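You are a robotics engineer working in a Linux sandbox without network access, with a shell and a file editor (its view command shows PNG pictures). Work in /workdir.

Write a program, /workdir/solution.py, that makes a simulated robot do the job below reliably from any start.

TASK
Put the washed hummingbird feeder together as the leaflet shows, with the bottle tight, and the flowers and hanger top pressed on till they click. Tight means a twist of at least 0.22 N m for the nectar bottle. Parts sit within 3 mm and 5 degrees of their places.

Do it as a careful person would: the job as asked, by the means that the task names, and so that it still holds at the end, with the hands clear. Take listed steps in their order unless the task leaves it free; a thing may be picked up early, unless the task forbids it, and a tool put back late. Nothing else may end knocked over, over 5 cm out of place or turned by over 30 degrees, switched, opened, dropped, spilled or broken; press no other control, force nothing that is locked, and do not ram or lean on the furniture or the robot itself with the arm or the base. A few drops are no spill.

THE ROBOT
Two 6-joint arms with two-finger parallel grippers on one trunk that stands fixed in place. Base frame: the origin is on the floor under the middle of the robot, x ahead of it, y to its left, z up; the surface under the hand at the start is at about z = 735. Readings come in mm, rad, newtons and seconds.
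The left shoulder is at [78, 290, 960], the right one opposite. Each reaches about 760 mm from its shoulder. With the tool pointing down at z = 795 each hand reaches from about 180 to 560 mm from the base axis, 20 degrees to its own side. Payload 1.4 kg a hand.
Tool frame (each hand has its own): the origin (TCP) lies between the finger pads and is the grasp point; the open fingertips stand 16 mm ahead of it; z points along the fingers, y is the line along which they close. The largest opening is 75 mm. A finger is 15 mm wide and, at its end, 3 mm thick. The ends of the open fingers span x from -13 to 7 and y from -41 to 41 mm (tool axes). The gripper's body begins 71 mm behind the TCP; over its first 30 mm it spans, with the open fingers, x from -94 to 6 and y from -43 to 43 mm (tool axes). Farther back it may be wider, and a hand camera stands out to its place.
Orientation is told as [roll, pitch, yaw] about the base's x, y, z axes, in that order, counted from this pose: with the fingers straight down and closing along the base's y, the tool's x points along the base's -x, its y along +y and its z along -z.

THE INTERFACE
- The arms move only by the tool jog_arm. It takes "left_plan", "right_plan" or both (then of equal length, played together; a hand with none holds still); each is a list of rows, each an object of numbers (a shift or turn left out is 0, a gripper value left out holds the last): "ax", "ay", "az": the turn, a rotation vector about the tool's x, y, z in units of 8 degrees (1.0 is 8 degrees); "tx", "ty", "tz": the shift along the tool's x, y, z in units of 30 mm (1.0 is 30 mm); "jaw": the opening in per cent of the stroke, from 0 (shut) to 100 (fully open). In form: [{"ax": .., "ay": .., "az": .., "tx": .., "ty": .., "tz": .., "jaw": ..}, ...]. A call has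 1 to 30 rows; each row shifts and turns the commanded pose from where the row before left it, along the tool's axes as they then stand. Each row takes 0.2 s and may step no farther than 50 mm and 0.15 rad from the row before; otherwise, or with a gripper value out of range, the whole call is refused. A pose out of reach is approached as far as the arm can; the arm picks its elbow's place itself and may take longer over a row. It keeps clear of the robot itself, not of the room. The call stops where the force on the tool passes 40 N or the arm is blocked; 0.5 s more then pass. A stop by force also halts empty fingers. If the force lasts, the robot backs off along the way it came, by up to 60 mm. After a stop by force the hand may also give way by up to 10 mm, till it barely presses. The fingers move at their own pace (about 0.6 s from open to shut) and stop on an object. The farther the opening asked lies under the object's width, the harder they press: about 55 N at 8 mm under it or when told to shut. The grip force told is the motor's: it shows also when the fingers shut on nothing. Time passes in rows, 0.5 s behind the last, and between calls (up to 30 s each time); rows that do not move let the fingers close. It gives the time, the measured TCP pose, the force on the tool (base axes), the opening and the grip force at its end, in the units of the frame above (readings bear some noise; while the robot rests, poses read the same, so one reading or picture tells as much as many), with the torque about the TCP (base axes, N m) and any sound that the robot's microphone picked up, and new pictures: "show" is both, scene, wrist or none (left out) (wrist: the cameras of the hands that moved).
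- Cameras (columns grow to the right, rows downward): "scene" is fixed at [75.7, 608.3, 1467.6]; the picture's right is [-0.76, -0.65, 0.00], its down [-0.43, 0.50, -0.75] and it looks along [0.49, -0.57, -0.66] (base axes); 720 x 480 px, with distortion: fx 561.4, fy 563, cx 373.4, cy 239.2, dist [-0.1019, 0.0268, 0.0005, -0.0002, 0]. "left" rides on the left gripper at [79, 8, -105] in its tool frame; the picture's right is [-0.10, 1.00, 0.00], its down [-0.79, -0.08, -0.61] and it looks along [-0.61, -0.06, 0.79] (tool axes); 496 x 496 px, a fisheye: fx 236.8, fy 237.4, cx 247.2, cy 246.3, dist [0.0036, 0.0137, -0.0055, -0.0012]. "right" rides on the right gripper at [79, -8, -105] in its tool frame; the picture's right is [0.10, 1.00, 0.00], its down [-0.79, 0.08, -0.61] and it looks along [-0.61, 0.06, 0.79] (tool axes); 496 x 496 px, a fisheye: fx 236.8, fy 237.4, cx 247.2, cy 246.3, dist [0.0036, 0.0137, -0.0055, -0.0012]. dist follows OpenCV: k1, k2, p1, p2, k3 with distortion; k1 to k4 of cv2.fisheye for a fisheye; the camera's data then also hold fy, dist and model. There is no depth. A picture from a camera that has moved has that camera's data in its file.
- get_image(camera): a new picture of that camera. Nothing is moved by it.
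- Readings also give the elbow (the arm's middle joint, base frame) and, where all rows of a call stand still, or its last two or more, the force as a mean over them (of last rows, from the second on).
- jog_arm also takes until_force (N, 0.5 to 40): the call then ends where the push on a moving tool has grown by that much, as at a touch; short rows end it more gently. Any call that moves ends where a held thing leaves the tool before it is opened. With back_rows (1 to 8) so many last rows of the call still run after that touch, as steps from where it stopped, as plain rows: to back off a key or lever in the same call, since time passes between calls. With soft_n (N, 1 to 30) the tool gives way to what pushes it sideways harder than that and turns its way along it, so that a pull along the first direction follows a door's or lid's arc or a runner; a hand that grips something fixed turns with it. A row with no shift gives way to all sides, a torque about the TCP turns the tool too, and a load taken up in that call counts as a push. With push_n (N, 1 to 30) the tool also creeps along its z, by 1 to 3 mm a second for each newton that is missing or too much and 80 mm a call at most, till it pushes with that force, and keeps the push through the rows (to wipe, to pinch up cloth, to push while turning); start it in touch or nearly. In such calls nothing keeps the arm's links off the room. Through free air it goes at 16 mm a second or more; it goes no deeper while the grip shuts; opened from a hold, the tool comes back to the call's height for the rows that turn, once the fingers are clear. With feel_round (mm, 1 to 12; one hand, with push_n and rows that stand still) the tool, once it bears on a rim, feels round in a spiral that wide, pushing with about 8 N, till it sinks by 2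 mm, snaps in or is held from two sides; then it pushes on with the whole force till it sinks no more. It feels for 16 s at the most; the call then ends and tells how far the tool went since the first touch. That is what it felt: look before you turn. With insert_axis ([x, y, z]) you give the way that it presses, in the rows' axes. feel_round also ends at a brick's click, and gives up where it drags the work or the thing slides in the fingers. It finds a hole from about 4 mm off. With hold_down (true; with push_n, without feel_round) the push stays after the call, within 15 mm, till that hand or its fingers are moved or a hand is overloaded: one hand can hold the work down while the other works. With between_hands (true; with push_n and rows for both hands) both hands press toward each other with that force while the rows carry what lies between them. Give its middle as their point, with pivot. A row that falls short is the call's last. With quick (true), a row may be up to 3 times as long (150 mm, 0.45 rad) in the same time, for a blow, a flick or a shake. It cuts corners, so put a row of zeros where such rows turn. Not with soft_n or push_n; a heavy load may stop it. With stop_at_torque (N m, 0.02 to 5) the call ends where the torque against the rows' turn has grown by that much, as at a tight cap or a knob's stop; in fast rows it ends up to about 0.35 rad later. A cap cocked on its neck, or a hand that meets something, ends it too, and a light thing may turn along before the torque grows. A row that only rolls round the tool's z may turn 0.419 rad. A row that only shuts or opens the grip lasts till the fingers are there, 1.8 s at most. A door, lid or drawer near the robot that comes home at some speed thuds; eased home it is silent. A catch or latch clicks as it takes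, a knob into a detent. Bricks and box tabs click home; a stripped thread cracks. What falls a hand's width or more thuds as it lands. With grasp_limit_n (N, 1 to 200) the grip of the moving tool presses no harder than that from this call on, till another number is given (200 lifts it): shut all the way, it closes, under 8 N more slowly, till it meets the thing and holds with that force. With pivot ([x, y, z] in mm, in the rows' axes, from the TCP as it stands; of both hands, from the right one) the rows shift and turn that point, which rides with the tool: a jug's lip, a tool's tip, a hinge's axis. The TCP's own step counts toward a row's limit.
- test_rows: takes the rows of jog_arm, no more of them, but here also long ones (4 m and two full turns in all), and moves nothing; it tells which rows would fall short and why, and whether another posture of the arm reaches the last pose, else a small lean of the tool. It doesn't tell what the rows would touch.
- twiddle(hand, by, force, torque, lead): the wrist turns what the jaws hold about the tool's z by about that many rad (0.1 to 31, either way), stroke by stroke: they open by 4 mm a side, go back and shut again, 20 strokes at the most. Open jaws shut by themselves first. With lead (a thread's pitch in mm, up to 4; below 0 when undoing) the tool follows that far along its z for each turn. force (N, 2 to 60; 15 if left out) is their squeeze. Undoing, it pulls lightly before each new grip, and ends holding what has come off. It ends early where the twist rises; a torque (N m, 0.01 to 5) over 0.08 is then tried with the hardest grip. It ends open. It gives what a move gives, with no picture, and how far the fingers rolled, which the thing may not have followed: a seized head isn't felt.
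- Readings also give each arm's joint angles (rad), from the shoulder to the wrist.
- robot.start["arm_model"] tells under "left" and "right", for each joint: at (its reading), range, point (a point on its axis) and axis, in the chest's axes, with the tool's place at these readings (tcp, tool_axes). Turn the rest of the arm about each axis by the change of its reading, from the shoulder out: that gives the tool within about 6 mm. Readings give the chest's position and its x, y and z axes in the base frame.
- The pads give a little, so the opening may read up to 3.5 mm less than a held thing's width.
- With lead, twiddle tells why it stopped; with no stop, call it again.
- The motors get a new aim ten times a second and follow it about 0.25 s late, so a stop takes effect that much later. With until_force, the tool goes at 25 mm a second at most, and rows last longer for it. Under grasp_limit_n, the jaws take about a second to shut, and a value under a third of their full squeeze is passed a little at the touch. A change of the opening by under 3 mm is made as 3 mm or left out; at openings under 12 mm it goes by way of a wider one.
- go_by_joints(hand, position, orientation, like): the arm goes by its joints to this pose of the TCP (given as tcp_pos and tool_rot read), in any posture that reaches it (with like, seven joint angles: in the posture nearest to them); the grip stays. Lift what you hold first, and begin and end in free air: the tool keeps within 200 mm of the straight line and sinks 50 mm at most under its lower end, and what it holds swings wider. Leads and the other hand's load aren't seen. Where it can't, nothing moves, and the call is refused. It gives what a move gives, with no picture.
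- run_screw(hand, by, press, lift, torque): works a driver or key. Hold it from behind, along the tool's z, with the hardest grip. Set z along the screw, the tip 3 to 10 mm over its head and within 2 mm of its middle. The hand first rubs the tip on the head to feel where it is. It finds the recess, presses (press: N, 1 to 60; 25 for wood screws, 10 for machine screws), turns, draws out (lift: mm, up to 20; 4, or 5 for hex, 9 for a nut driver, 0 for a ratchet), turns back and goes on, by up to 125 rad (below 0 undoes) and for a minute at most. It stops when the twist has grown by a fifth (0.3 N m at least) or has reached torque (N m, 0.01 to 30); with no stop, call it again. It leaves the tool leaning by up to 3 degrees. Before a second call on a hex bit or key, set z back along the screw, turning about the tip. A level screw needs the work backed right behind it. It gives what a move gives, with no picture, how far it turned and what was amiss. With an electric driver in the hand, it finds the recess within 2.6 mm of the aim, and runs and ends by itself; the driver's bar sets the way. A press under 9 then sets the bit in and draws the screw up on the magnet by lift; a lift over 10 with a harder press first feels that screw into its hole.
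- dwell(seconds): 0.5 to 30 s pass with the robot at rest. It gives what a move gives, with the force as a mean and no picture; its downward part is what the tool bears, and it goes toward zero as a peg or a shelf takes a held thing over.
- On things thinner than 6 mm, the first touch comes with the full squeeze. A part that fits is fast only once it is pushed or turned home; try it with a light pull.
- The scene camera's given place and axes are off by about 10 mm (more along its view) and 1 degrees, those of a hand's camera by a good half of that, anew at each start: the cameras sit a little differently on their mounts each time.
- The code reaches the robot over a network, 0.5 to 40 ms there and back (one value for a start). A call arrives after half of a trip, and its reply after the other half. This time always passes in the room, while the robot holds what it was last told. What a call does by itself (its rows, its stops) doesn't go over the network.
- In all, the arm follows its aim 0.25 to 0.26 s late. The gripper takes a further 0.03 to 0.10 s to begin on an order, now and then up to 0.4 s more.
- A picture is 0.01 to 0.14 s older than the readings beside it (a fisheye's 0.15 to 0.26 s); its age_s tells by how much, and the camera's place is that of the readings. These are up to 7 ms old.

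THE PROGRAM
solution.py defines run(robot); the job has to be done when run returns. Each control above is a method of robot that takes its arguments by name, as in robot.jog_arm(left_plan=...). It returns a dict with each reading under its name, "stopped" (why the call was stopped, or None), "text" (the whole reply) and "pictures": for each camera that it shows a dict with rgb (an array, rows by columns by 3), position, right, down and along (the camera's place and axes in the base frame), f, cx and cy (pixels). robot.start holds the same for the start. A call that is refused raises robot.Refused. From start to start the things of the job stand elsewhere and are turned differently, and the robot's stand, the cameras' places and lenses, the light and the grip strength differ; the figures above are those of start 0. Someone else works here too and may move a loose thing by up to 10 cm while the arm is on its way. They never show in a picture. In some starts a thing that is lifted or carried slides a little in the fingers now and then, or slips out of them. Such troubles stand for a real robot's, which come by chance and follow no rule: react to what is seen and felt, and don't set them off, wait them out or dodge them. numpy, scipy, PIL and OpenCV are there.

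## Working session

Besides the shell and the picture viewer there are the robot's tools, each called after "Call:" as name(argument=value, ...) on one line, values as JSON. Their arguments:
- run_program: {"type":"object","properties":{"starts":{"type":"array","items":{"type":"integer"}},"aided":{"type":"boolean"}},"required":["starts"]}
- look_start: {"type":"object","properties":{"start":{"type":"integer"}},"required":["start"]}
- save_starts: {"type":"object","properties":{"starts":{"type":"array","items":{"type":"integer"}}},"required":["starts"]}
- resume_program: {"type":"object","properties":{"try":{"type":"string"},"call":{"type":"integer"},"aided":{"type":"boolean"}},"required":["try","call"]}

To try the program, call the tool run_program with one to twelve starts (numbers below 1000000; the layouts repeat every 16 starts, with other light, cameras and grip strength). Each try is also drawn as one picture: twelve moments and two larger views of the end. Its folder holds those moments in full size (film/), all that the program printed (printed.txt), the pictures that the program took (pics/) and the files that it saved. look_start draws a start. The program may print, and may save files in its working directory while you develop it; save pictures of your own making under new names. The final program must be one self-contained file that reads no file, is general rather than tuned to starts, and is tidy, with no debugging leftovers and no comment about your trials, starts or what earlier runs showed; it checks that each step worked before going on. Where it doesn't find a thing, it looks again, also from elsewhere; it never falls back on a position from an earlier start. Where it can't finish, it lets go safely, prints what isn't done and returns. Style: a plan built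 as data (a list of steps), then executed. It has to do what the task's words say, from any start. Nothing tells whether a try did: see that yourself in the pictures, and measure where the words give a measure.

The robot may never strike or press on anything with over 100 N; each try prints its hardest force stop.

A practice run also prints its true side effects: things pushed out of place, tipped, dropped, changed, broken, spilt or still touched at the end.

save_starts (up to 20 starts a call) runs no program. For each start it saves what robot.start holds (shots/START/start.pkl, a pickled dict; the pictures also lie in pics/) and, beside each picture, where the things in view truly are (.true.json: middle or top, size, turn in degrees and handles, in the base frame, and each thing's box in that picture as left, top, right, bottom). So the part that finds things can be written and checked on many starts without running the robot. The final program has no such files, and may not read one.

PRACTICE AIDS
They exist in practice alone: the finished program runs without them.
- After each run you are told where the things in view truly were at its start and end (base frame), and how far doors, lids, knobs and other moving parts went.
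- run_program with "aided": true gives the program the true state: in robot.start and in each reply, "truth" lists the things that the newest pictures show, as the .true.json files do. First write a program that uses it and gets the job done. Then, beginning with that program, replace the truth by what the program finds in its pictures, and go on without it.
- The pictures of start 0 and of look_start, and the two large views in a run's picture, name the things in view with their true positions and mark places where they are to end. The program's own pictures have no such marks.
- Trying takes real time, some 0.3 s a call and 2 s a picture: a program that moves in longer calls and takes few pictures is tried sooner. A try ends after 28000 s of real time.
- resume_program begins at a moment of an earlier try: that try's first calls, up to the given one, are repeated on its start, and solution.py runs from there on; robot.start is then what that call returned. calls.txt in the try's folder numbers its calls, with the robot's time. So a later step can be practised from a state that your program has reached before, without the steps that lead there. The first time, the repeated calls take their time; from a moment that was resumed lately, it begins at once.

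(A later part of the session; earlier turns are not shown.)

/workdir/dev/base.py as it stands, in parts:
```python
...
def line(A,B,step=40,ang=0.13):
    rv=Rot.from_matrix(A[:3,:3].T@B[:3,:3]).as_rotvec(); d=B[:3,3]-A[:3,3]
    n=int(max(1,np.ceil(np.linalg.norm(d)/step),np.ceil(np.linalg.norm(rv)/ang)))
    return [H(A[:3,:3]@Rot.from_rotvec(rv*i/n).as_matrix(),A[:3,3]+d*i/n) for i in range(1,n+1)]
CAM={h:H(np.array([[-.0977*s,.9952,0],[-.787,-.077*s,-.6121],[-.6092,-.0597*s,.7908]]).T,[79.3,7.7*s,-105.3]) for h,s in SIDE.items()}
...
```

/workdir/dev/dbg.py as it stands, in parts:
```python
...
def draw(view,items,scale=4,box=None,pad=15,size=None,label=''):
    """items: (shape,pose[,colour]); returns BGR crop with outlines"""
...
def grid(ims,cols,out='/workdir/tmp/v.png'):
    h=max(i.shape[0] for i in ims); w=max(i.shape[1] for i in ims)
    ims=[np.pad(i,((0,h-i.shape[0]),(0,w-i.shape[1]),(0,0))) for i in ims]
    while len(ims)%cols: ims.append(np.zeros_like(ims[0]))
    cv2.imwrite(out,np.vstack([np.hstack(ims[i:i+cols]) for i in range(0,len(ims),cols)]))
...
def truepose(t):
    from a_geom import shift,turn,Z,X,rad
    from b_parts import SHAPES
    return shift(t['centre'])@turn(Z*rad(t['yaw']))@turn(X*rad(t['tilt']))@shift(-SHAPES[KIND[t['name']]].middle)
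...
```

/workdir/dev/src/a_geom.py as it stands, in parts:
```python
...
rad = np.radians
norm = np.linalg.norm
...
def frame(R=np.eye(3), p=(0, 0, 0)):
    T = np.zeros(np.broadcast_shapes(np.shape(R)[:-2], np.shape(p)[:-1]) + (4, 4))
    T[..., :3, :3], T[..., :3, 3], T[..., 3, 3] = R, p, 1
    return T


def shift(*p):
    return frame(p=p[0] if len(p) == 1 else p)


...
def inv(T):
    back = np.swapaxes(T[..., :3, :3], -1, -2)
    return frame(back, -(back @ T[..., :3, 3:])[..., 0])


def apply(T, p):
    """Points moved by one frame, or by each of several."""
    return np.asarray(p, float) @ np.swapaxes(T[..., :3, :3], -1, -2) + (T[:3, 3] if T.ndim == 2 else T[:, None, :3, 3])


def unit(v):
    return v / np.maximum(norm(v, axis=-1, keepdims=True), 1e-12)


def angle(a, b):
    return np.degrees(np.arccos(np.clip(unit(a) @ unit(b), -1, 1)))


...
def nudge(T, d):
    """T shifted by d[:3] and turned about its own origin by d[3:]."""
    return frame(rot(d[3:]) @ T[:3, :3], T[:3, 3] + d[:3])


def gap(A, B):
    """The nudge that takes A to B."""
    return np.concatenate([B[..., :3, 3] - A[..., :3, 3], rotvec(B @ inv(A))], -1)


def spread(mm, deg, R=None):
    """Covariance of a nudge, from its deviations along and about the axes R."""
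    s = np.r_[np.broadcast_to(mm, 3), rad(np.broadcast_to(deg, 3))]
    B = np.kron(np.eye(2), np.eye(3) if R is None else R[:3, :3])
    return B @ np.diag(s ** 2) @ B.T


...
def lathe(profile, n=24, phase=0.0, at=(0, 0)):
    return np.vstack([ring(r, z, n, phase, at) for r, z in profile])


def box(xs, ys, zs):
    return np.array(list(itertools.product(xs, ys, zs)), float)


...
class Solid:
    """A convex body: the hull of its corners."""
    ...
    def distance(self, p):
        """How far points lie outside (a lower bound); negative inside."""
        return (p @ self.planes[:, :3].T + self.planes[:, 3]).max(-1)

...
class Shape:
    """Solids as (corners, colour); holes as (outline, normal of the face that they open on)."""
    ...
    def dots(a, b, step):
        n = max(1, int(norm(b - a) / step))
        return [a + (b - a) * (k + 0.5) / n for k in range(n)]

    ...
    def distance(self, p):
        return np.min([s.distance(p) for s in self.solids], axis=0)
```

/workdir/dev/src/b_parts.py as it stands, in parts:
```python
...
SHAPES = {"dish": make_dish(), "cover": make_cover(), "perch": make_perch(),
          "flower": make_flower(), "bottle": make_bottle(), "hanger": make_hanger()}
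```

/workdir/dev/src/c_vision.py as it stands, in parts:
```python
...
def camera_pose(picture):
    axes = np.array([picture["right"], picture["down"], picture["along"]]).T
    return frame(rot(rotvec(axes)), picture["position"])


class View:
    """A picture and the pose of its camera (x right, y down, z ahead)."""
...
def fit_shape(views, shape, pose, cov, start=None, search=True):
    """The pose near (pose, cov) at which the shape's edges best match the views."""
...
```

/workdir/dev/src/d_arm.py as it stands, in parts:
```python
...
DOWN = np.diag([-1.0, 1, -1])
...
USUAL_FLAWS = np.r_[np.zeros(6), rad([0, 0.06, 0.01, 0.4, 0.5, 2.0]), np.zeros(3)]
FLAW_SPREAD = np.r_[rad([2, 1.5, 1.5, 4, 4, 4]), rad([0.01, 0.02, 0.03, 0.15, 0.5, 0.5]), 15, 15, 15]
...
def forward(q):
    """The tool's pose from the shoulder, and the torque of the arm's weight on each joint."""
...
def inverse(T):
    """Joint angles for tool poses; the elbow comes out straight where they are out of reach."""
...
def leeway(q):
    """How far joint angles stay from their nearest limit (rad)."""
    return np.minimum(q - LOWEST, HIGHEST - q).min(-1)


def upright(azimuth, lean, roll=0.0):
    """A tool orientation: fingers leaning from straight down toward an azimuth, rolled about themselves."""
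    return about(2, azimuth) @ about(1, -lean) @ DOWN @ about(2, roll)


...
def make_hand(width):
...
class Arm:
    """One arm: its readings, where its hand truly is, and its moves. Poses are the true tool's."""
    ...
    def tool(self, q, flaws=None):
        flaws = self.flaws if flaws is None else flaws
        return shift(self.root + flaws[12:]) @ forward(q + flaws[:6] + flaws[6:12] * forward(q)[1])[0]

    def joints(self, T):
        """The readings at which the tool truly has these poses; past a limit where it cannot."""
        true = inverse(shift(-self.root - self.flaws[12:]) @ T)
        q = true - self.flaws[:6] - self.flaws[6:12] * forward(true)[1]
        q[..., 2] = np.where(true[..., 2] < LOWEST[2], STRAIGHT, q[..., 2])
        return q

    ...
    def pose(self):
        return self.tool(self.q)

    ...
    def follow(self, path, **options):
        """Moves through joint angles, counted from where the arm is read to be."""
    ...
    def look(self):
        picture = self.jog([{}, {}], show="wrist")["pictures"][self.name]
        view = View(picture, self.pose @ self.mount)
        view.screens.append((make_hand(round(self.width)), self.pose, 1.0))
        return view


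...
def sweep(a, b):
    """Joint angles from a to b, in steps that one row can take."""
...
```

```bash
cd /workdir && cat > dev/src/e_world.py <<'E'
from d_arm import *  # dev
from b_parts import *  # dev
# ---------------------------------------------------------------------------
# What is on the table, and the room that it leaves for the hands
# ---------------------------------------------------------------------------

TABLE_TOP, MAT_TOP = 735.0, 747.0
MAT_HALF = np.array([165.0, 355.0])
LEAFLET = Solid(np.vstack([box((165, 300), (-215, 215), (-12,)), box((275, 300), (-215, 215), (310,))]))


def skin(corners, spacing):
    """Points along the edges and face diagonals of a convex body."""
    pairs = {tuple(sorted(pair)) for face in ConvexHull(corners).simplices for pair in itertools.combinations(face, 2)}
    points = np.vstack([corners, *(Shape.dots(corners[a], corners[b], spacing) for a, b in pairs)])
    return points[np.unique(np.floor(points / (0.6 * spacing)), axis=0, return_index=True)[1]]


@lru_cache(None)
def hand_skin(width):
    solids = make_hand(width).solids
    camera = box((64, 92), (-20, 20), (-125, -98))
    boom = box((0, 70), (-12, 12), (-135, -115))
    wrist = lathe([(36, -100), (36, -250)], 8, at=(-44, 0))
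    return np.vstack([s.corners for s in solids] + [skin(s.corners, 3 + k) for k, s in enumerate(solids)]
                     + [camera, *(skin(s, 14) for s in (camera, boom, wrist))])


class Part:
    """A part and where it was last seen."""

    def __init__(self, kind, pose):
        self.kind, self.shape, self.pose = kind, SHAPES[kind], pose
        self.skin = np.vstack([skin(s.corners, 5) for s in self.shape.solids])

    @property
    def middle(self):
        return apply(self.pose, self.shape.middle)

    @property
    def tilt(self):
        return angle(self.pose[:3, 2], Z)


class World:
    """The table, the mat (a frame at the middle of its top), the leaflet behind it, and the parts."""

    def __init__(self):
        self.mat = None
        self.parts = []

    def of_kind(self, kind):
        return [part for part in self.parts if part.kind == kind]

    def off_mat(self, p):
        """How far points lie beside the mat; negative over it."""
        return (abs(apply(inv(self.mat), p)[..., :2]) - MAT_HALF).max(-1)

    def ground(self, p):
        return np.where(self.off_mat(p) < 0, MAT_TOP, TABLE_TOP)

    def room(self, poses, points, ignore=(), most=25.0):
        """The least distance from the points, carried to each pose, to anything."""
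        p = apply(poses, points)
        room = np.minimum(p[..., 2] - TABLE_TOP, np.maximum(self.off_mat(p) - 1, p[..., 2] - MAT_TOP))
        room = np.minimum(np.minimum(room, most), LEAFLET.distance(apply(inv(self.mat), p)))
        for part in self.parts:
            near = ((p - part.middle) ** 2).sum(-1) < (part.shape.radius + most) ** 2
            if part not in ignore and near.any():
                room[near] = np.minimum(room[near], part.shape.distance(apply(inv(part.pose), p[near])))
        return room.min(-1)
E
cat > dev/lab.py <<'E'
"""Development helpers for experiments on the real modules."""
import sys; sys.path[:0]=['/workdir/dev/src','/workdir/dev']
import pickle, dbg, d_arm
from e_world import *
np.set_printoptions(linewidth=220,suppress=True,precision=2)
CALLS=[0]; VERBOSE=[False]
def extra(r): return {k:v for k,v in r.items() if not k.startswith(('left_','right_','chest','left joints','right joints')) and k not in('text','t','stopped','pictures','truth','arm_model')}
def trace(arm,rows,options,r):
    CALLS[0]+=1; h=arm.name
    if VERBOSE[0] or r['stopped'] or extra(r) or set(options)-{'show'}:
        print(f"  [{CALLS[0]}] t={r['t']} {h} n={len(rows)} {options} p={arm.pose[:3,3].round(1)} F={r[h+'_ft_force']} M={r[h+'_moment']} w={r[h+'_width']} g={r[h+'_grip_force']} stop={r['stopped']} {extra(r)}")
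d_arm.trace=trace
def deg(g): return np.r_[g[:3],np.degrees(g[3:])]
N=[0]
def sketch(view,items,label=''):
    im=dbg.draw(view,items,size=(600,600),label=f'{N[0]} '+label,pad=30); cv2.imwrite(f'v{N[0]:03d}.png',im)
    pickle.dump(dict(rgb=view.rgb,pose=view.pose,items=[(k,it[1]) for it in items for k in SHAPES if SHAPES[k] is it[0]],hand=view.screens[0][1] if view.screens else None,label=label),open(f'v{N[0]:03d}.pkl','wb')); N[0]+=1
def truth(r,kind): return [t for t in r['truth'] if dbg.KIND.get(t['name'])==kind]
def best_fit(views,shape,pose,cov,n):
    rng=np.random.default_rng(0)
    return max((fit_shape(views,shape,pose,cov,start=nudge(pose,rng.multivariate_normal(np.zeros(6),cov)*(k>0))) for k in range(n)),key=lambda f:f.score)
def lever(c):
    B=np.eye(6); B[:3,3:]=np.array([[0,-c[2],c[1]],[c[2],0,-c[0]],[-c[1],c[0],0]]); return B
def find_mount(arm,view):
    B=lever(arm.mount[:3,3]); view.pose=arm.mount; keep=view.screens; view.screens=[]
    F=best_fit([view],make_hand(75),np.eye(4),B@spread(5,.5)@B.T,6); view.screens=keep
    arm.mount=inv(F.pose)@arm.mount; print('mount',arm.name,round(F.score,2),deg(gap(np.eye(4),F.pose)))
def calibrate(arm,obs,dish):
    q=np.array([o[0] for o in obs]); rel=np.array([o[1] for o in obs]); m0=arm.mount
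    ms=np.r_[.7,.7,.7,rad([.3,.3,.3])]
    def res(x):
        cam=arm.tool(q,USUAL_FLAWS+x[:15]*FLAW_SPREAD)@nudge(np.eye(4),x[15:]*ms)@m0
        return np.r_[(gap(dish,cam@rel)/np.r_[1,1,1,rad([.3,.3,.3])]).ravel(),x]
    s=least_squares(res,np.zeros(21),loss='soft_l1'); x=s.x
    arm.flaws=USUAL_FLAWS+x[:15]*FLAW_SPREAD; arm.mount=nudge(np.eye(4),x[15:]*ms)@m0
    print('cal',arm.name,len(obs),s.fun[:-21].reshape(-1,6).std(0),np.degrees(arm.flaws[:12]),arm.flaws[12:],x[15:])
def viewpoints(arm,target,dist):
    az,lean,roll=np.meshgrid(rad(np.arange(-90,91,15)),rad(np.arange(0,70,10)),rad(np.arange(-180,180,20)),indexing='ij')
    R=upright(az.ravel(),lean.ravel(),roll.ravel())
    sight=apply(arm.mount,dist*unit(np.array([0,-.45,1])))
    T=frame(R,target-R@sight); q=arm.joints(T); ok=leeway(q)>.2
    return T[ok],q[ok]
def goto(arm,T): 
    q=arm.joints(T); assert leeway(q)>0,(T,q); return arm.follow(sweep(arm.q,q))
HOME={'left':frame(DOWN,(260,420,970)),'right':frame(DOWN,(260,-420,970))}
def cal_round(arm,dish,n=9):
    T,q=map(np.concatenate,zip(*[viewpoints(arm,dish[:3,3],d) for d in (260,330)]))
    P=apply(T,hand_skin(75)); C=T@arm.mount
    ok=(P[...,2].min(1)>890)&(P[...,0].max(1)<700)&((P[...,1]*arm.side).min(1)>-250)&(unit(C[:,:3,3]-dish[:3,3])[:,2]>.6); q=q[ok]
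    pick=[int(np.argmin(norm(q-np.median(q,0),axis=1)))]
    while len(pick)<n: pick.append(int(np.argmax(norm((q[:,None]-q[pick])*[2,1.5,1.5,1.5,1.5,.7],axis=2).min(1))))
    todo=pick[1:]; order=pick[:1]
    while todo: k=min(todo,key=lambda k:norm(q[k]-q[order[-1]])); todo.remove(k); order.append(k)
    obs=[]
    for k in order:
        path=sweep(arm.q,q[k]); lo=apply(arm.tool(path),hand_skin(75))[...,2].min()
        if lo<880: arm.follow(sweep(arm.q,q[pick[0]])); path=sweep(arm.q,q[k]); print('via',lo,apply(arm.tool(path),hand_skin(75))[...,2].min())
        arm.follow(path); v=arm.look()
        if not obs: find_mount(arm,v); v.pose=arm.pose@arm.mount
        F=best_fit([v],SHAPES['dish'],dish,spread(12,4) if len(obs)<3 else spread(6,2),12 if len(obs)<3 else 5)
        print('  view',round(F.score,2),F.count,deg(gap(dish,F.pose)))
        if F.score>.35:
            obs.append((arm.q,inv(v.pose)@F.pose)); m=arm.mount; calibrate(arm,obs,dish)
            if k!=order[-1]: arm.mount=m
    arm.follow(sweep(arm.q,q[pick[0]])); goto(arm,HOME[arm.name])
E
cat > solution.py <<'E'
import sys; sys.path.insert(0,'/workdir/dev')
from lab import *
def run(robot):
    arms={h:Arm(robot,h) for h in ('left','right')}
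    for a in arms.values(): goto(a,HOME[a.name])
    dish=dbg.truepose(truth(robot.start,'dish')[0])
    for a in arms.values(): cal_round(a,dish)
    pickle.dump(dict(cal={h:(a.flaws,a.mount) for h,a in arms.items()},truth=robot.start['truth']),open('state.pkl','wb'))
    print('calls',CALLS)
E
```

```text
(no output)
```

Call:
run_program(starts=[0], aided=true)

```text
start 0: the program ran to its end; ended at 86 s after 42 calls; force stops 0; side effects: none; picture: runs/008_start0/film.png
truly, at the start (base frame, mm): nectar dish middle [613.0, -9.0, 773.0], turned 98.0 degrees; feeder cover middle [640.0, 235.0, 758.0], turned -90.0 degrees; perch middle [518.0, 305.0, 754.0], turned 180.0 degrees; perch middle [366.0, 256.0, 742.0], turned -111.0 degrees; perch middle [577.0, 127.0, 754.0], turned -78.0 degrees; perch middle [431.0, 265.0, 754.0], turned -18.0 degrees; perch middle [498.0, 375.0, 747.0], turned -30.0 degrees; perch middle [353.0, -66.0, 742.0], turned 100.0 degrees; feeding flower middle [515.0, -201.0, 755.0], turned -163.0 degrees; feeding flower middle [477.0, -289.0, 755.0], turned 21.0 degrees; feeding flower middle [498.0, -393.0, 743.0], turned 173.0 degrees; feeding flower middle [601.0, -395.0, 743.0], turned 34.0 degrees; feeding flower middle [391.0, -262.0, 743.0], turned -143.0 degrees; feeding flower middle [517.0, -337.0, 755.0], turned -179.0 degrees; nectar bottle middle [655.0, -200.0, 814.0], turned -90.0 degrees; hanger top middle [602.0, -273.0, 769.0], turned -9.0 degrees
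truly, at the end (base frame, mm): nectar dish middle [613.0, -9.0, 773.0], turned 98.0 degrees; feeder cover middle [640.0, 235.0, 758.0], turned -90.0 degrees; perch middle [518.0, 305.0, 754.0], turned 180.0 degrees; perch middle [366.0, 256.0, 742.0], turned -111.0 degrees; perch middle [577.0, 127.0, 754.0], turned -78.0 degrees; perch middle [431.0, 265.0, 754.0], turned -18.0 degrees; perch middle [498.0, 375.0, 747.0], turned -30.0 degrees; perch middle [353.0, -66.0, 742.0], turned 100.0 degrees; feeding flower middle [515.0, -201.0, 755.0], turned -163.0 degrees; feeding flower middle [477.0, -289.0, 755.0], turned 21.0 degrees; feeding flower middle [498.0, -393.0, 743.0], turned 173.0 degrees; feeding flower middle [601.0, -395.0, 743.0], turned 34.0 degrees; feeding flower middle [391.0, -262.0, 743.0], turned -143.0 degrees; feeding flower middle [517.0, -337.0, 755.0], turned -179.0 degrees; nectar bottle middle [655.0, -200.0, 814.0], turned -90.0 degrees; hanger top middle [602.0, -273.0, 769.0], turned -9.0 degrees
0.68 0.78 0.79 0.61 0.62 0.42] [ 1.1  -0.46 -0.31 -2.86  0.74  1.65 -0.    0.06  0.01  0.38  0.59  1.91] [-17.46  -7.14   3.07] [ 0.52 -0.1  -0.05 -0.83 -0.09  0.06]
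  view 0.58 400 [-7.66  2.66 -7.58  0.34  1.49  0.03]
cal left 9 [1.9  1.   2.02 0.68 1.38 0.41] [ 1.45 -0.76  0.38 -3.29  0.92  1.99  0.    0.05  0.01  0.39  0.66  1.89] [-18.08 -10.26   3.22] [ 0.3  -0.01 -0.1  -0.96 -0.1   0.04]
mount right 0.84 [-1.63  3.38 -4.32 -0.31  0.13  0.03]
  view 0.6 400 [ 0.21  6.14 -3.39  0.36 -0.63  1.31]
cal right 1 [0. 0. 0. 0. 0. 0.] [-0.23 -0.11 -0.07  0.86  0.56  0.92  0.    0.06  0.01  0.4   0.5   2.  ] [2.04 1.26 4.52] [-0.01  0.   -0.01  0.01  0.04  0.02]
  view 0.62 400 [-0.24 -0.44  0.52 -0.02  0.19 -0.08]
cal right 2 [0.16 0.09 0.24 0.   0.27 0.13] [-0.08  0.01  0.05  0.54  0.58  1.01 -0.    0.06  0.01  0.4   0.5   2.  ] [ 1.96 -0.21  5.51] [-0.04  0.02 -0.02  0.19  0.03  0.01]
  view 0.68 400 [-0.32 -2.39 -0.53  0.07  0.08 -0.26]
cal right 3 [0.05 0.41 0.33 0.37 0.27 0.32] [-0.22  0.06  0.19  0.33  0.48  0.73 -0.    0.06  0.01  0.41  0.53  1.99] [0.86 1.32 6.62] [ 0.04 -0.47 -0.06  0.48  0.17  0.16]
  view 0.59 400 [-2.    1.54 -1.79  0.15  0.21  0.24]
cal right 4 [0.25 0.5  0.62 0.36 0.37 0.37] [-0.46  0.23  0.31 -0.03  0.37  0.55 -0.    0.06  0.01  0.41  0.76  1.99] [-0.6   2.17  8.51] [ 0.04 -0.32 -0.22  0.32  0.47  0.11]
  view 0.58 400 [-0.56  0.92  0.46 -0.08 -0.24 -0.04]
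cal right 5 [0.26 0.53 0.65 0.39 0.45 0.38] [-0.25  0.28  0.48 -0.19  0.43  0.75 -0.    0.06  0.01  0.42  0.76  1.99] [0.62 0.38 9.43] [ 0.13 -0.22 -0.29  0.35  0.32  0.08]
  view 0.69 400 [-0.91  0.47  1.76  0.09  0.05 -0.06]
cal right 6 [0.29 0.65 0.7  0.36 0.49 0.38] [-0.4  -0.16  0.53  0.27  0.36  0.62 -0.    0.05  0.01  0.43  0.88  1.99] [1.86 2.05 5.5 ] [ 0.01 -0.02 -0.38  0.23  0.31  0.02]
  view 0.65 400 [ 0.44 -3.23  0.03 -0.39  0.57 -0.09]
cal right 7 [0.32 0.87 0.8  0.44 0.77 0.45] [-0.28 -0.12  0.59  0.05  0.39  0.71 -0.    0.05  0.01  0.43  0.83  1.97] [1.56 1.09 5.74] [ 0.32 -0.23 -0.42 -0.1   0.5   0.09]
  view 0.66 400 [-0.81 -0.99 -4.11  0.07 -0.54  0.1 ]
cal right 8 [0.42 0.81 1.12 0.46 0.97 0.39] [-0.24 -0.29  0.68  0.24  0.33  0.83  0.    0.05  0.01  0.43  0.96  1.95] [3.26 1.14 5.1 ] [ 0.48  0.2  -0.56  0.12  0.53 -0.05]
  view 0.67 400 [-0.22 -0.44 -1.47 -0.47 -0.45  0.17]
cal right 9 [0.39 0.79 1.04 0.61 0.99 0.48] [-0.19 -0.06  0.51  0.23  0.29  0.95  0.    0.05  0.01  0.43  0.9   1.9 ] [3.34 0.13 6.32] [ 0.35  0.39 -0.56  0.23  0.62 -0.1 ]
calls [42]
```

```bash
cd /workdir && head -24 runs/008_start0/printed.txt
```

```text
mount left 0.89 [-6.5   8.33 10.37 -0.26  0.97 -0.41]
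  view 0.59 400 [-10.49  10.84 -20.31   1.29   3.67   0.56]
cal left 1 [0. 0. 0. 0. 0. 0.] [-0.41 -0.76 -0.35 -2.62 -0.49  0.48  0.    0.06  0.01  0.4   0.5   2.  ] [-11.67   2.42   0.37] [ 0.02 -0.01 -0.02 -0.02 -0.09  0.01]
  view 0.58 400 [ 1.74  0.3   2.46  0.15 -0.59 -0.27]
cal left 2 [0.06 0.05 0.54 0.28 0.26 0.43] [ 0.57 -0.78 -0.36 -2.57  0.31  1.15 -0.    0.06  0.01  0.4   0.51  1.98] [-15.03  -3.99  -0.34] [-0.03  0.12 -0.02 -0.65 -0.11 -0.02]
  view 0.62 400 [ 1.65  0.7  -1.56 -0.29 -0.34  0.16]
cal left 3 [0.26 0.19 0.84 0.47 0.32 0.4 ] [ 0.68 -0.89 -0.01 -2.76  0.42  1.28 -0.    0.06  0.01  0.4   0.35  1.99] [-14.61  -5.14   1.51] [ 0.37  0.08  0.06 -0.76 -0.16 -0.  ]
  view 0.63 400 [ 1.39 -0.61 -2.37 -0.09 -0.39  0.17]
cal left 4 [0.31 0.34 0.93 0.46 0.46 0.36] [ 0.79 -1.09 -0.26 -2.22  0.61  1.36  0.    0.06  0.01  0.38  0.41  1.99] [-13.72  -5.66  -0.76] [ 0.59 -0.03 -0.03 -0.89 -0.38  0.03]
  view 0.55 400 [ 1.79  1.88  1.73  0.08 -0.13 -0.22]
cal left 5 [0.47 0.71 0.96 0.56 0.43 0.34] [ 0.8  -0.61 -0.28 -2.8   0.65  1.32 -0.    0.06  0.01  0.39  0.53  1.98] [-15.7   -4.76   2.13] [ 0.88  0.04 -0.1  -1.1  -0.24  0.01]
  view 0.65 400 [-0.66  0.    0.71  0.05  0.02  0.13]
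cal left 6 [0.42 0.72 0.84 0.59 0.48 0.33] [ 0.94 -0.55 -0.32 -2.77  0.73  1.43  0.    0.06  0.01  0.37  0.45  1.98] [-16.31  -5.61   2.6 ] [ 0.8  -0.09 -0.02 -0.89 -0.26  0.05]
  view 0.65 400 [ 0.85  2.11 -0.06 -0.03  0.14  0.28]
cal left 7 [0.61 0.85 0.84 0.58 0.48 0.37] [ 0.97 -0.54 -0.29 -2.78  0.73  1.49 -0.    0.06  0.01  0.39  0.48  1.95] [-16.52  -6.25   2.61] [ 0.39 -0.1  -0.04 -0.83 -0.31  0.06]
  view 0.56 400 [-1.86 -0.4  -1.   -0.24  0.5   0.07]
cal left 8 [0.68 0.78 0.79 0.61 0.62 0.42] [ 1.1  -0.46 -0.31 -2.86  0.74  1.65 -0.    0.06  0.01  0.38  0.59  1.91] [-17.46  -7.14   3.07] [ 0.52 -0.1  -0.05 -0.83 -0.09  0.06]
  view 0.58 400 [-7.66  2.66 -7.58  0.34  1.49  0.03]
cal left 9 [1.9  1.   2.02 0.68 1.38 0.41] [ 1.45 -0.76  0.38 -3.29  0.92  1.99  0.    0.05  0.01  0.39  0.66  1.89] [-18.08 -10.26   3.22] [ 0.3  -0.01 -0.1  -0.96 -0.1   0.04]
mount right 0.84 [-1.63  3.38 -4.32 -0.31  0.13  0.03]
  view 0.6 400 [ 0.21  6.14 -3.39  0.36 -0.63  1.31]
cal right 1 [0. 0. 0. 0. 0. 0.] [-0.23 -0.11 -0.07  0.86  0.56  0.92  0.    0.06  0.01  0.4   0.5   2.  ] [2.04 1.26 4.52] [-0.01  0.   -0.01  0.01  0.04  0.02]
  view 0.62 400 [-0.24 -0.44  0.52 -0.02  0.19 -0.08]
cal right 2 [0.16 0.09 0.24 0.   0.27 0.13] [-0.08  0.01  0.05  0.54  0.58  1.01 -0.    0.06  0.01  0.4   0.5   2.  ] [ 1.96 -0.21  5.51] [-0.04  0.02 -0.02  0.19  0.03  0.01]
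```

```bash
cd /workdir && python -c "import matplotlib; print(matplotlib.__version__)"; cat > tmp/cal4.py <<'E'
import sys; sys.path[:0]=['/workdir/dev']
from lab import *
import base
class R: pass
r=R(); r.start=pickle.load(open('shots/0/start.pkl','rb'))
def plot(ax,x,y,col,xr,yr):
    for a,b in zip(x,y): cv2.circle(ax,(int((a-xr[0])/(xr[1]-xr[0])*300),int(220-(b-yr[0])/(yr[1]-yr[0])*220)),2,col,-1)
ims=[np.full((220,300,3),255,np.uint8) for _ in range(18)]
cols=[(255,0,0),(0,0,255),(0,160,0),(0,0,0)]; n=0
for run in ['006_start9','006_start14']:
  O=pickle.load(open(f'tmp/cal_{run}.pkl','rb'))
  for h in base.SIDE:
    arm=Arm(r,h); obs=[o for o in O if o['h']==h and o['score']>.4]; dish=obs[0]['dish']
    q=np.array([inverse(shift(-arm.root)@o['tool']) for o in obs]); rel=np.array([inv(o['true2'])@dish for o in obs]); m0=base.CAM[h]
    ms=np.r_[5,5,5,rad([.5,.5,.5])]
    def res(x):
        cam=arm.tool(q,USUAL_FLAWS+x[:15]*FLAW_SPREAD)@nudge(np.eye(4),x[15:]*ms)@m0
        return np.r_[(gap(dish,cam@rel)/np.r_[1,1,1,rad([.3,.3,.3])]).ravel(),x]
    x=least_squares(res,np.zeros(21),loss='soft_l1').x; fl=USUAL_FLAWS+x[:15]*FLAW_SPREAD; m=nudge(np.eye(4),x[15:]*ms)@m0
    qt=inverse(shift(-arm.root-fl[12:])@dish@inv(rel)@inv(m)); d=np.degrees(qt-q-fl[:6]); tau=forward(q)[1]
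    allq=np.array([inverse(shift(-arm.root)@o['tool']) for o in O if o['h']==h]); idx=[i for i,o in enumerate([o for o in O if o['h']==h]) if o['score']>.4]
    dq=np.array([allq[i]-allq[max(i-1,0)] for i in idx])
    for j in range(6):
        tr=[(-1,1),(0,16),(2,9),(-2.5,2.5),(-1.5,1.5),(-.4,.4)][j]
        plot(ims[j],tau[:,j],d[:,j],cols[n],tr,(-1.5,1.5)); plot(ims[6+j],q[:,j],d[:,j]-np.degrees(fl[6+j])*tau[:,j],cols[n],(-2.2,2.6),(-1,1)); plot(ims[12+j],dq[:,j],d[:,j]-np.degrees(fl[6+j])*tau[:,j],cols[n],(-1,1),(-1,1))
    n+=1
for i in ims: cv2.line(i,(0,110),(300,110),(200,200,200)); cv2.line(i,(150,0),(150,220),(200,200,200)); cv2.rectangle(i,(0,0),(299,219),(0,0,0))
dbg.grid(ims,6)
E
python tmp/cal4.py
```

```text
Traceback (most recent call last):
  File "<string>", line 1, in <module>
    import matplotlib; print(matplotlib.__version__)
    ^^^^^^^^^^^^^^^^^
ModuleNotFoundError: No module named 'matplotlib'
```

View /workdir/tmp/v.png

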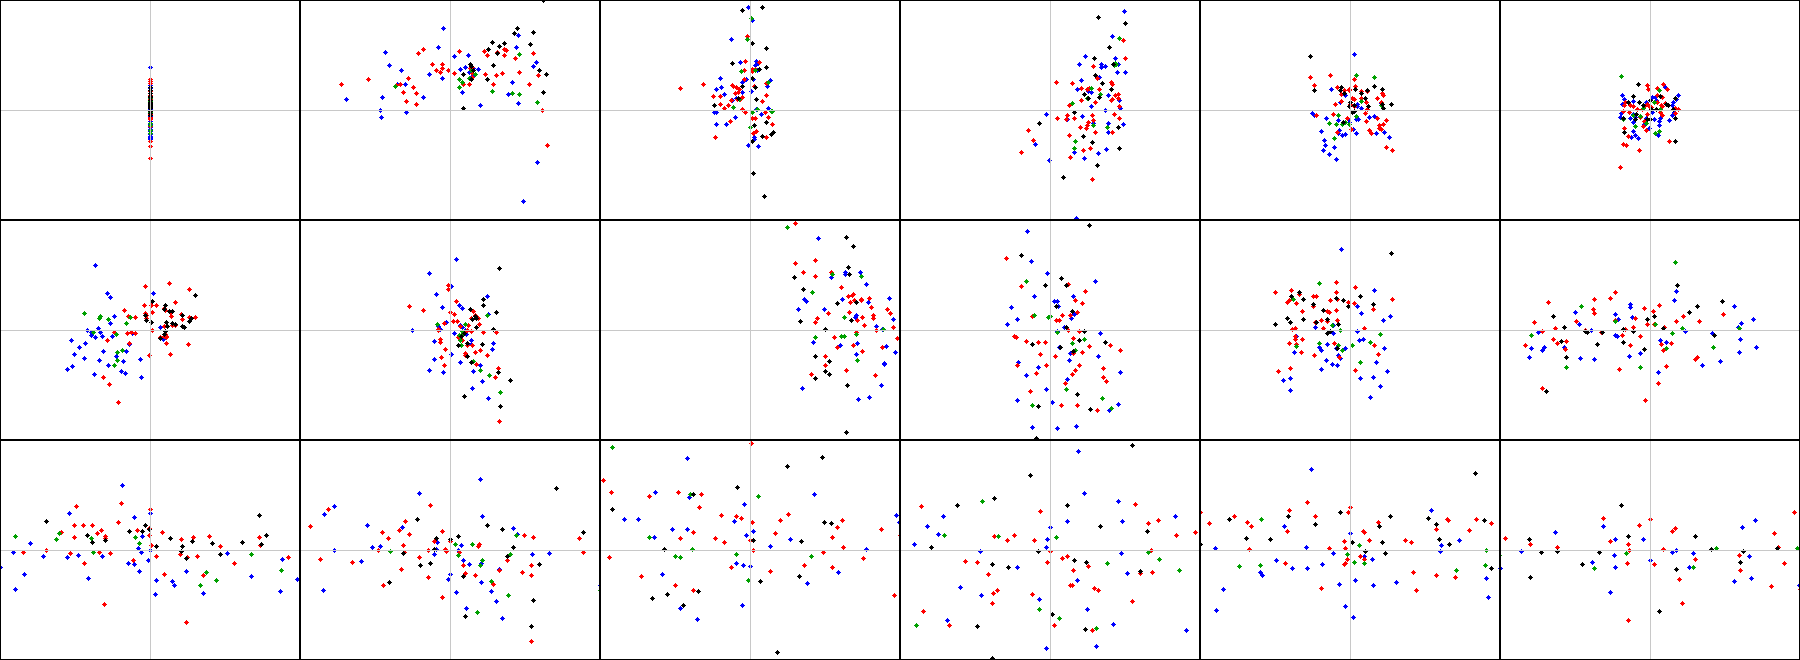

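```bash
cd /workdir && ls runs/008_start0/pics | head -50 | tr '\n' ' '; cat > tmp/t2.py <<'E'
import sys; sys.path[:0]=['/workdir/dev']
from lab import *
import json,glob,base
class R: pass
r=R(); r.start=pickle.load(open('shots/0/start.pkl','rb')); st=pickle.load(open('runs/008_start0/state.pkl','rb'))
arm=Arm(r,'left'); m0=arm.mount; arm.flaws,arm.mount=st['cal']['left']; dish=dbg.truepose(truth(st,'dish')[0]); ims=[]
for f in sorted(glob.glob('runs/008_start0/pics/*left.png')):
    p=dict(r.start['pictures']['left']); j=json.load(open(f[:-3]+'json')); p.update({k:j[k] for k in ('position','right','down','along') if k in j}); p['rgb']=cv2.imread(f)[...,::-1]
    q=inverse(shift(-arm.root)@camera_pose(p)@inv(m0)); v=View(p,arm.tool(q)@arm.mount); v.screens.append((make_hand(75),arm.tool(q),1))
    F=best_fit([v],SHAPES['dish'],dish,spread(6,2),6); print(f,q,forward(q)[1],round(F.score,2),deg(gap(dish,F.pose)))
    ims.append(dbg.draw(v,[(SHAPES['dish'],F.pose)],size=(400,400),box=np.array([0,0,496,496])))
dbg.grid(ims,5)
E
python tmp/t2.py
```

```text
000_left.json 000_left.png 000_right.json 000_right.png 000_scene.json 000_scene.png 005_left.json 005_left.png 007_left.json 007_left.png 010_left.json 010_left.png 012_left.json 012_left.png 015_left.json 015_left.png 018_left.json 018_left.png 020_left.json 020_left.png 023_left.json 023_left.png 025_left.json 025_left.png 031_right.json 031_right.png 033_right.json 033_right.png 036_right.json 036_right.png 038_right.json 038_right.png 041_right.json 041_right.png 043_right.json 043_right.png 046_right.json 046_right.png 048_right.json 048_right.png 051_right.json 051_right.png runs/008_start0/pics/000_left.png [-0.5   0.21  1.65  1.3   0.   -0.5 ] [ 0.    6.72  4.98 -0.12 -0.05 -0.  ] 0.38 [-2.62 -5.97 -0.22 -1.22 -0.36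 -0.77]
runs/008_start0/pics/005_left.png [-0.51  0.7   1.07  0.83  0.02  0.01] [ 0.   11.23  5.78  0.69 -0.01  0.  ] 0.59 [ 0.34 -0.29  0.36 -0.13  0.14 -0.15]
runs/008_start0/pics/007_left.png [-0.61  0.66  1.19  0.82 -0.28 -1.59] [ 0.   10.98  5.76  0.67  0.05  0.04] 0.58 [-0.68 -0.8   0.3  -0.    0.16 -0.27]
runs/008_start0/pics/010_left.png [-0.3   0.59  1.39  0.67  0.23 -1.67] [ 0.   10.44  5.71  0.69 -0.19  0.04] 0.62 [ 0.25 -0.71 -0.17 -0.41 -0.34 -0.1 ]
runs/008_start0/pics/012_left.png [-0.16  1.03  0.62  1.24  0.48 -1.7 ] [ 0.   12.67  5.38  0.35 -0.31  0.02] 0.62 [ 0.86 -1.35 -0.62 -0.4  -0.64  0.07]
runs/008_start0/pics/015_left.png [-0.69  0.94  0.64  1.21 -0.41 -1.58] [ 0.   12.36  5.48  0.51  0.11  0.03] 0.55 [ 1.19  0.97  0.19  0.18  0.14 -0.13]
runs/008_start0/pics/018_left.png [-0.85  0.98  0.73  1.17 -0.48  1.74] [ 0.   12.52  5.44  0.37  0.31 -0.02] 0.65 [ 1.33 -1.78  0.49 -0.05  0.04 -0.  ]
runs/008_start0/pics/020_left.png [-0.72  0.58  1.41  0.66 -0.23  1.7 ] [ 0.   10.4   5.7   0.69  0.19 -0.04] 0.65 [ 2.03  0.66  0.77 -0.2  -0.12  0.17]
runs/008_start0/pics/023_left.png [-0.39  0.66  1.17  0.86  0.31  1.63] [ 0.   10.95  5.76  0.67 -0.06 -0.04] 0.57 [ 0.44 -1.04  0.15 -0.29 -0.03  0.06]
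runs/008_start0/pics/025_left.png [-0.33  1.04  0.48  1.31  0.43  1.62] [ 0.   12.65  5.33  0.46 -0.12 -0.03] 0.58 [-4.84  1.57 -6.47  0.13  1.11  0.12]
```

View /workdir/tmp/v.png

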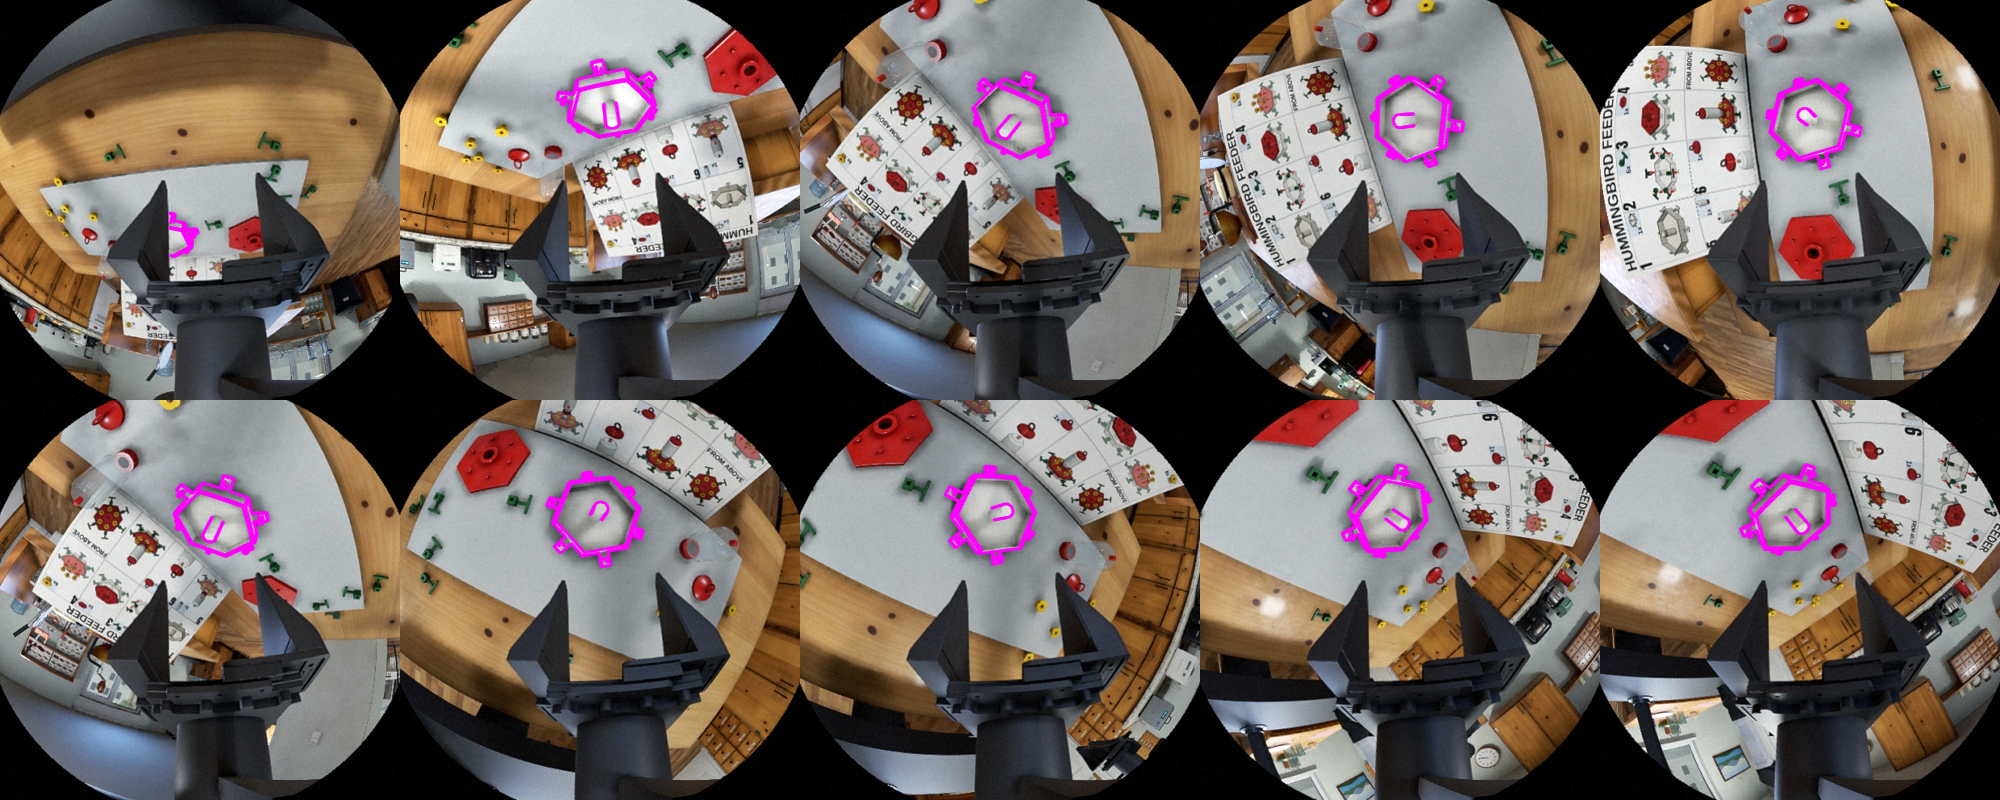

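```bash
cd /workdir && cat >> dev/lab.py <<'E'
def load(robot,path):
    st=pickle.load(open(path,'rb')); first=pickle.load(open('/workdir/shots/0/start.pkl','rb'))
    keep=robot.start; robot.start={**first,**keep,'pictures':first['pictures']}
    arms={h:Arm(robot,h) for h in ('left','right')}
    for h,a in arms.items(): a.flaws,a.mount=st['cal'][h]
    return st,arms
E
cat > solution.py <<'E'
import sys; sys.path.insert(0,'/workdir/dev')
from lab import *
def run(robot):
    st,arms=load(robot,'/workdir/runs/008_start0/state.pkl'); a=arms['left']; dish=dbg.truepose(truth(st,'dish')[0])
    a.follow(sweep(a.q,np.array([-0.51,0.7,1.07,0.83,0.02,0.01])))
    for e in (.9,.7,.6,.5,.48,.42,.36,.3,.48,.7):
        q=np.array([-0.33,1.04-(e-.48)*.6,e,1.31-(e-.48)*.4,0.43,1.62]); a.follow(sweep(a.q,q)); v=a.look()
        F=best_fit([v],SHAPES['dish'],dish,spread(6,2),6); print(e,a.q,a.reply['left_joint angles'],round(F.score,2),deg(gap(dish,F.pose)),a.force)
E
```

```text
(no output)
```

Call:
resume_program(try="008_start0", call=42, aided=true)

```text
start 0: the program ran to its end; ended at 111 s after 21 calls; force stops 0; side effects: none; picture: runs/009_start0/film.png
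truly, at the start (base frame, mm): nectar dish middle [613.0, -9.0, 773.0], turned 98.0 degrees; feeder cover middle [640.0, 235.0, 758.0], turned -90.0 degrees; perch middle [518.0, 305.0, 754.0], turned 180.0 degrees; perch middle [366.0, 256.0, 742.0], turned -111.0 degrees; perch middle [577.0, 127.0, 754.0], turned -78.0 degrees; perch middle [431.0, 265.0, 754.0], turned -18.0 degrees; perch middle [498.0, 375.0, 747.0], turned -30.0 degrees; perch middle [353.0, -66.0, 742.0], turned 100.0 degrees; feeding flower middle [515.0, -201.0, 755.0], turned -163.0 degrees; feeding flower middle [477.0, -289.0, 755.0], turned 21.0 degrees; feeding flower middle [498.0, -393.0, 743.0], turned 173.0 degrees; feeding flower middle [601.0, -395.0, 743.0], turned 34.0 degrees; feeding flower middle [391.0, -262.0, 743.0], turned -143.0 degrees; feeding flower middle [517.0, -337.0, 755.0], turned -179.0 degrees; nectar bottle middle [655.0, -200.0, 814.0], turned -90.0 degrees; hanger top middle [602.0, -273.0, 769.0], turned -9.0 degrees
truly, at the end (base frame, mm): nectar dish middle [613.0, -9.0, 773.0], turned 98.0 degrees; feeder cover middle [640.0, 235.0, 758.0], turned -90.0 degrees; perch middle [518.0, 305.0, 754.0], turned 180.0 degrees; perch middle [366.0, 256.0, 742.0], turned -111.0 degrees; perch middle [577.0, 127.0, 754.0], turned -78.0 degrees; perch middle [431.0, 265.0, 754.0], turned -18.0 degrees; perch middle [498.0, 375.0, 747.0], turned -30.0 degrees; perch middle [353.0, -66.0, 742.0], turned 100.0 degrees; feeding flower middle [515.0, -201.0, 755.0], turned -163.0 degrees; feeding flower middle [477.0, -289.0, 755.0], turned 21.0 degrees; feeding flower middle [498.0, -393.0, 743.0], turned 173.0 degrees; feeding flower middle [601.0, -395.0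, 743.0], turned 34.0 degrees; feeding flower middle [391.0, -262.0, 743.0], turned -143.0 degrees; feeding flower middle [517.0, -337.0, 755.0], turned -179.0 degrees; nectar bottle middle [655.0, -200.0, 814.0], turned -90.0 degrees; hanger top middle [602.0, -273.0, 769.0], turned -9.0 degrees
0.9 [-0.34  0.8   0.88  1.15  0.43  1.61] [0.339, 0.796, 0.0, 0.881, 1.147, 1.143, -1.613] 0.59 [ 0.69 -0.66  1.01 -0.31 -0.1   0.15] [ 0.6  0.5 -0.7]
0.7 [-0.33  0.9   0.72  1.21  0.43  1.62] [0.326, 0.897, 0.0, 0.719, 1.21, 1.143, -1.623] 0.58 [ 0.59 -0.76  1.09 -0.28  0.1  -0.03] [-0.2  1.1  0.5]
0.6 [-0.33  0.98  0.58  1.27  0.43  1.62] [0.328, 0.977, 0.0, 0.574, 1.276, 1.14, -1.623] 0.58 [ 1.06 -1.44  1.06 -0.41  0.08 -0.  ] [0.1 0.4 0.5]
0.5 [-0.33  1.02  0.53  1.29  0.43  1.62] [0.33, 1.014, 0.0, 0.538, 1.29, 1.14, -1.623] 0.6 [ 1.72 -2.42  1.85 -0.41 -0.05  0.  ] [1.3 0.7 0.1]
0.48 [-0.33  1.05  0.47  1.32  0.43  1.62] [0.328, 1.051, 0.0, 0.461, 1.319, 1.138, -1.623] 0.61 [ 2.78 -2.3   1.98 -0.31 -0.08  0.01] [ 1.3 -1.   1.1]
0.42 [-0.33  1.06  0.44  1.32  0.43  1.61] [0.33, 1.066, 0.0, 0.431, 1.326, 1.14, -1.614] 0.62 [ 2.91 -3.03  2.68 -0.45  0.02 -0.04] [ 1.6 -0.3 -0.6]
0.36 [-0.33  1.12  0.37  1.36  0.43  1.62] [0.33, 1.121, 0.0, 0.372, 1.356, 1.141, -1.623] 0.6 [ 5.29 -3.35  2.97 -0.35 -0.07  0.  ] [ 0.6 -0.4 -0.3]
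0.3 [-0.33  1.13  0.34  1.36  0.43  1.62] [0.33, 1.136, 0.0, 0.332, 1.363, 1.14, -1.621] 0.6 [ 5.42 -2.93  3.36 -0.28 -0.18  0.05] [0.7 0.  0.4]
0.48 [-0.33  1.    0.53  1.28  0.43  1.62] [0.33, 0.995, 0.0, 0.536, 1.279, 1.14, -1.623] 0.17 [ 1.37  3.62  8.55  0.04  3.43 -1.2 ] [-3.3  0.8 -0.9]
0.7 [-0.33  0.94  0.66  1.25  0.43  1.62] [0.33, 0.939, 0.0, 0.661, 1.244, 1.143, -1.616] 0.58 [ 0.59 -2.    1.64 -0.09  0.01 -0.14] [-0.5 -0.2 -1.5]
```

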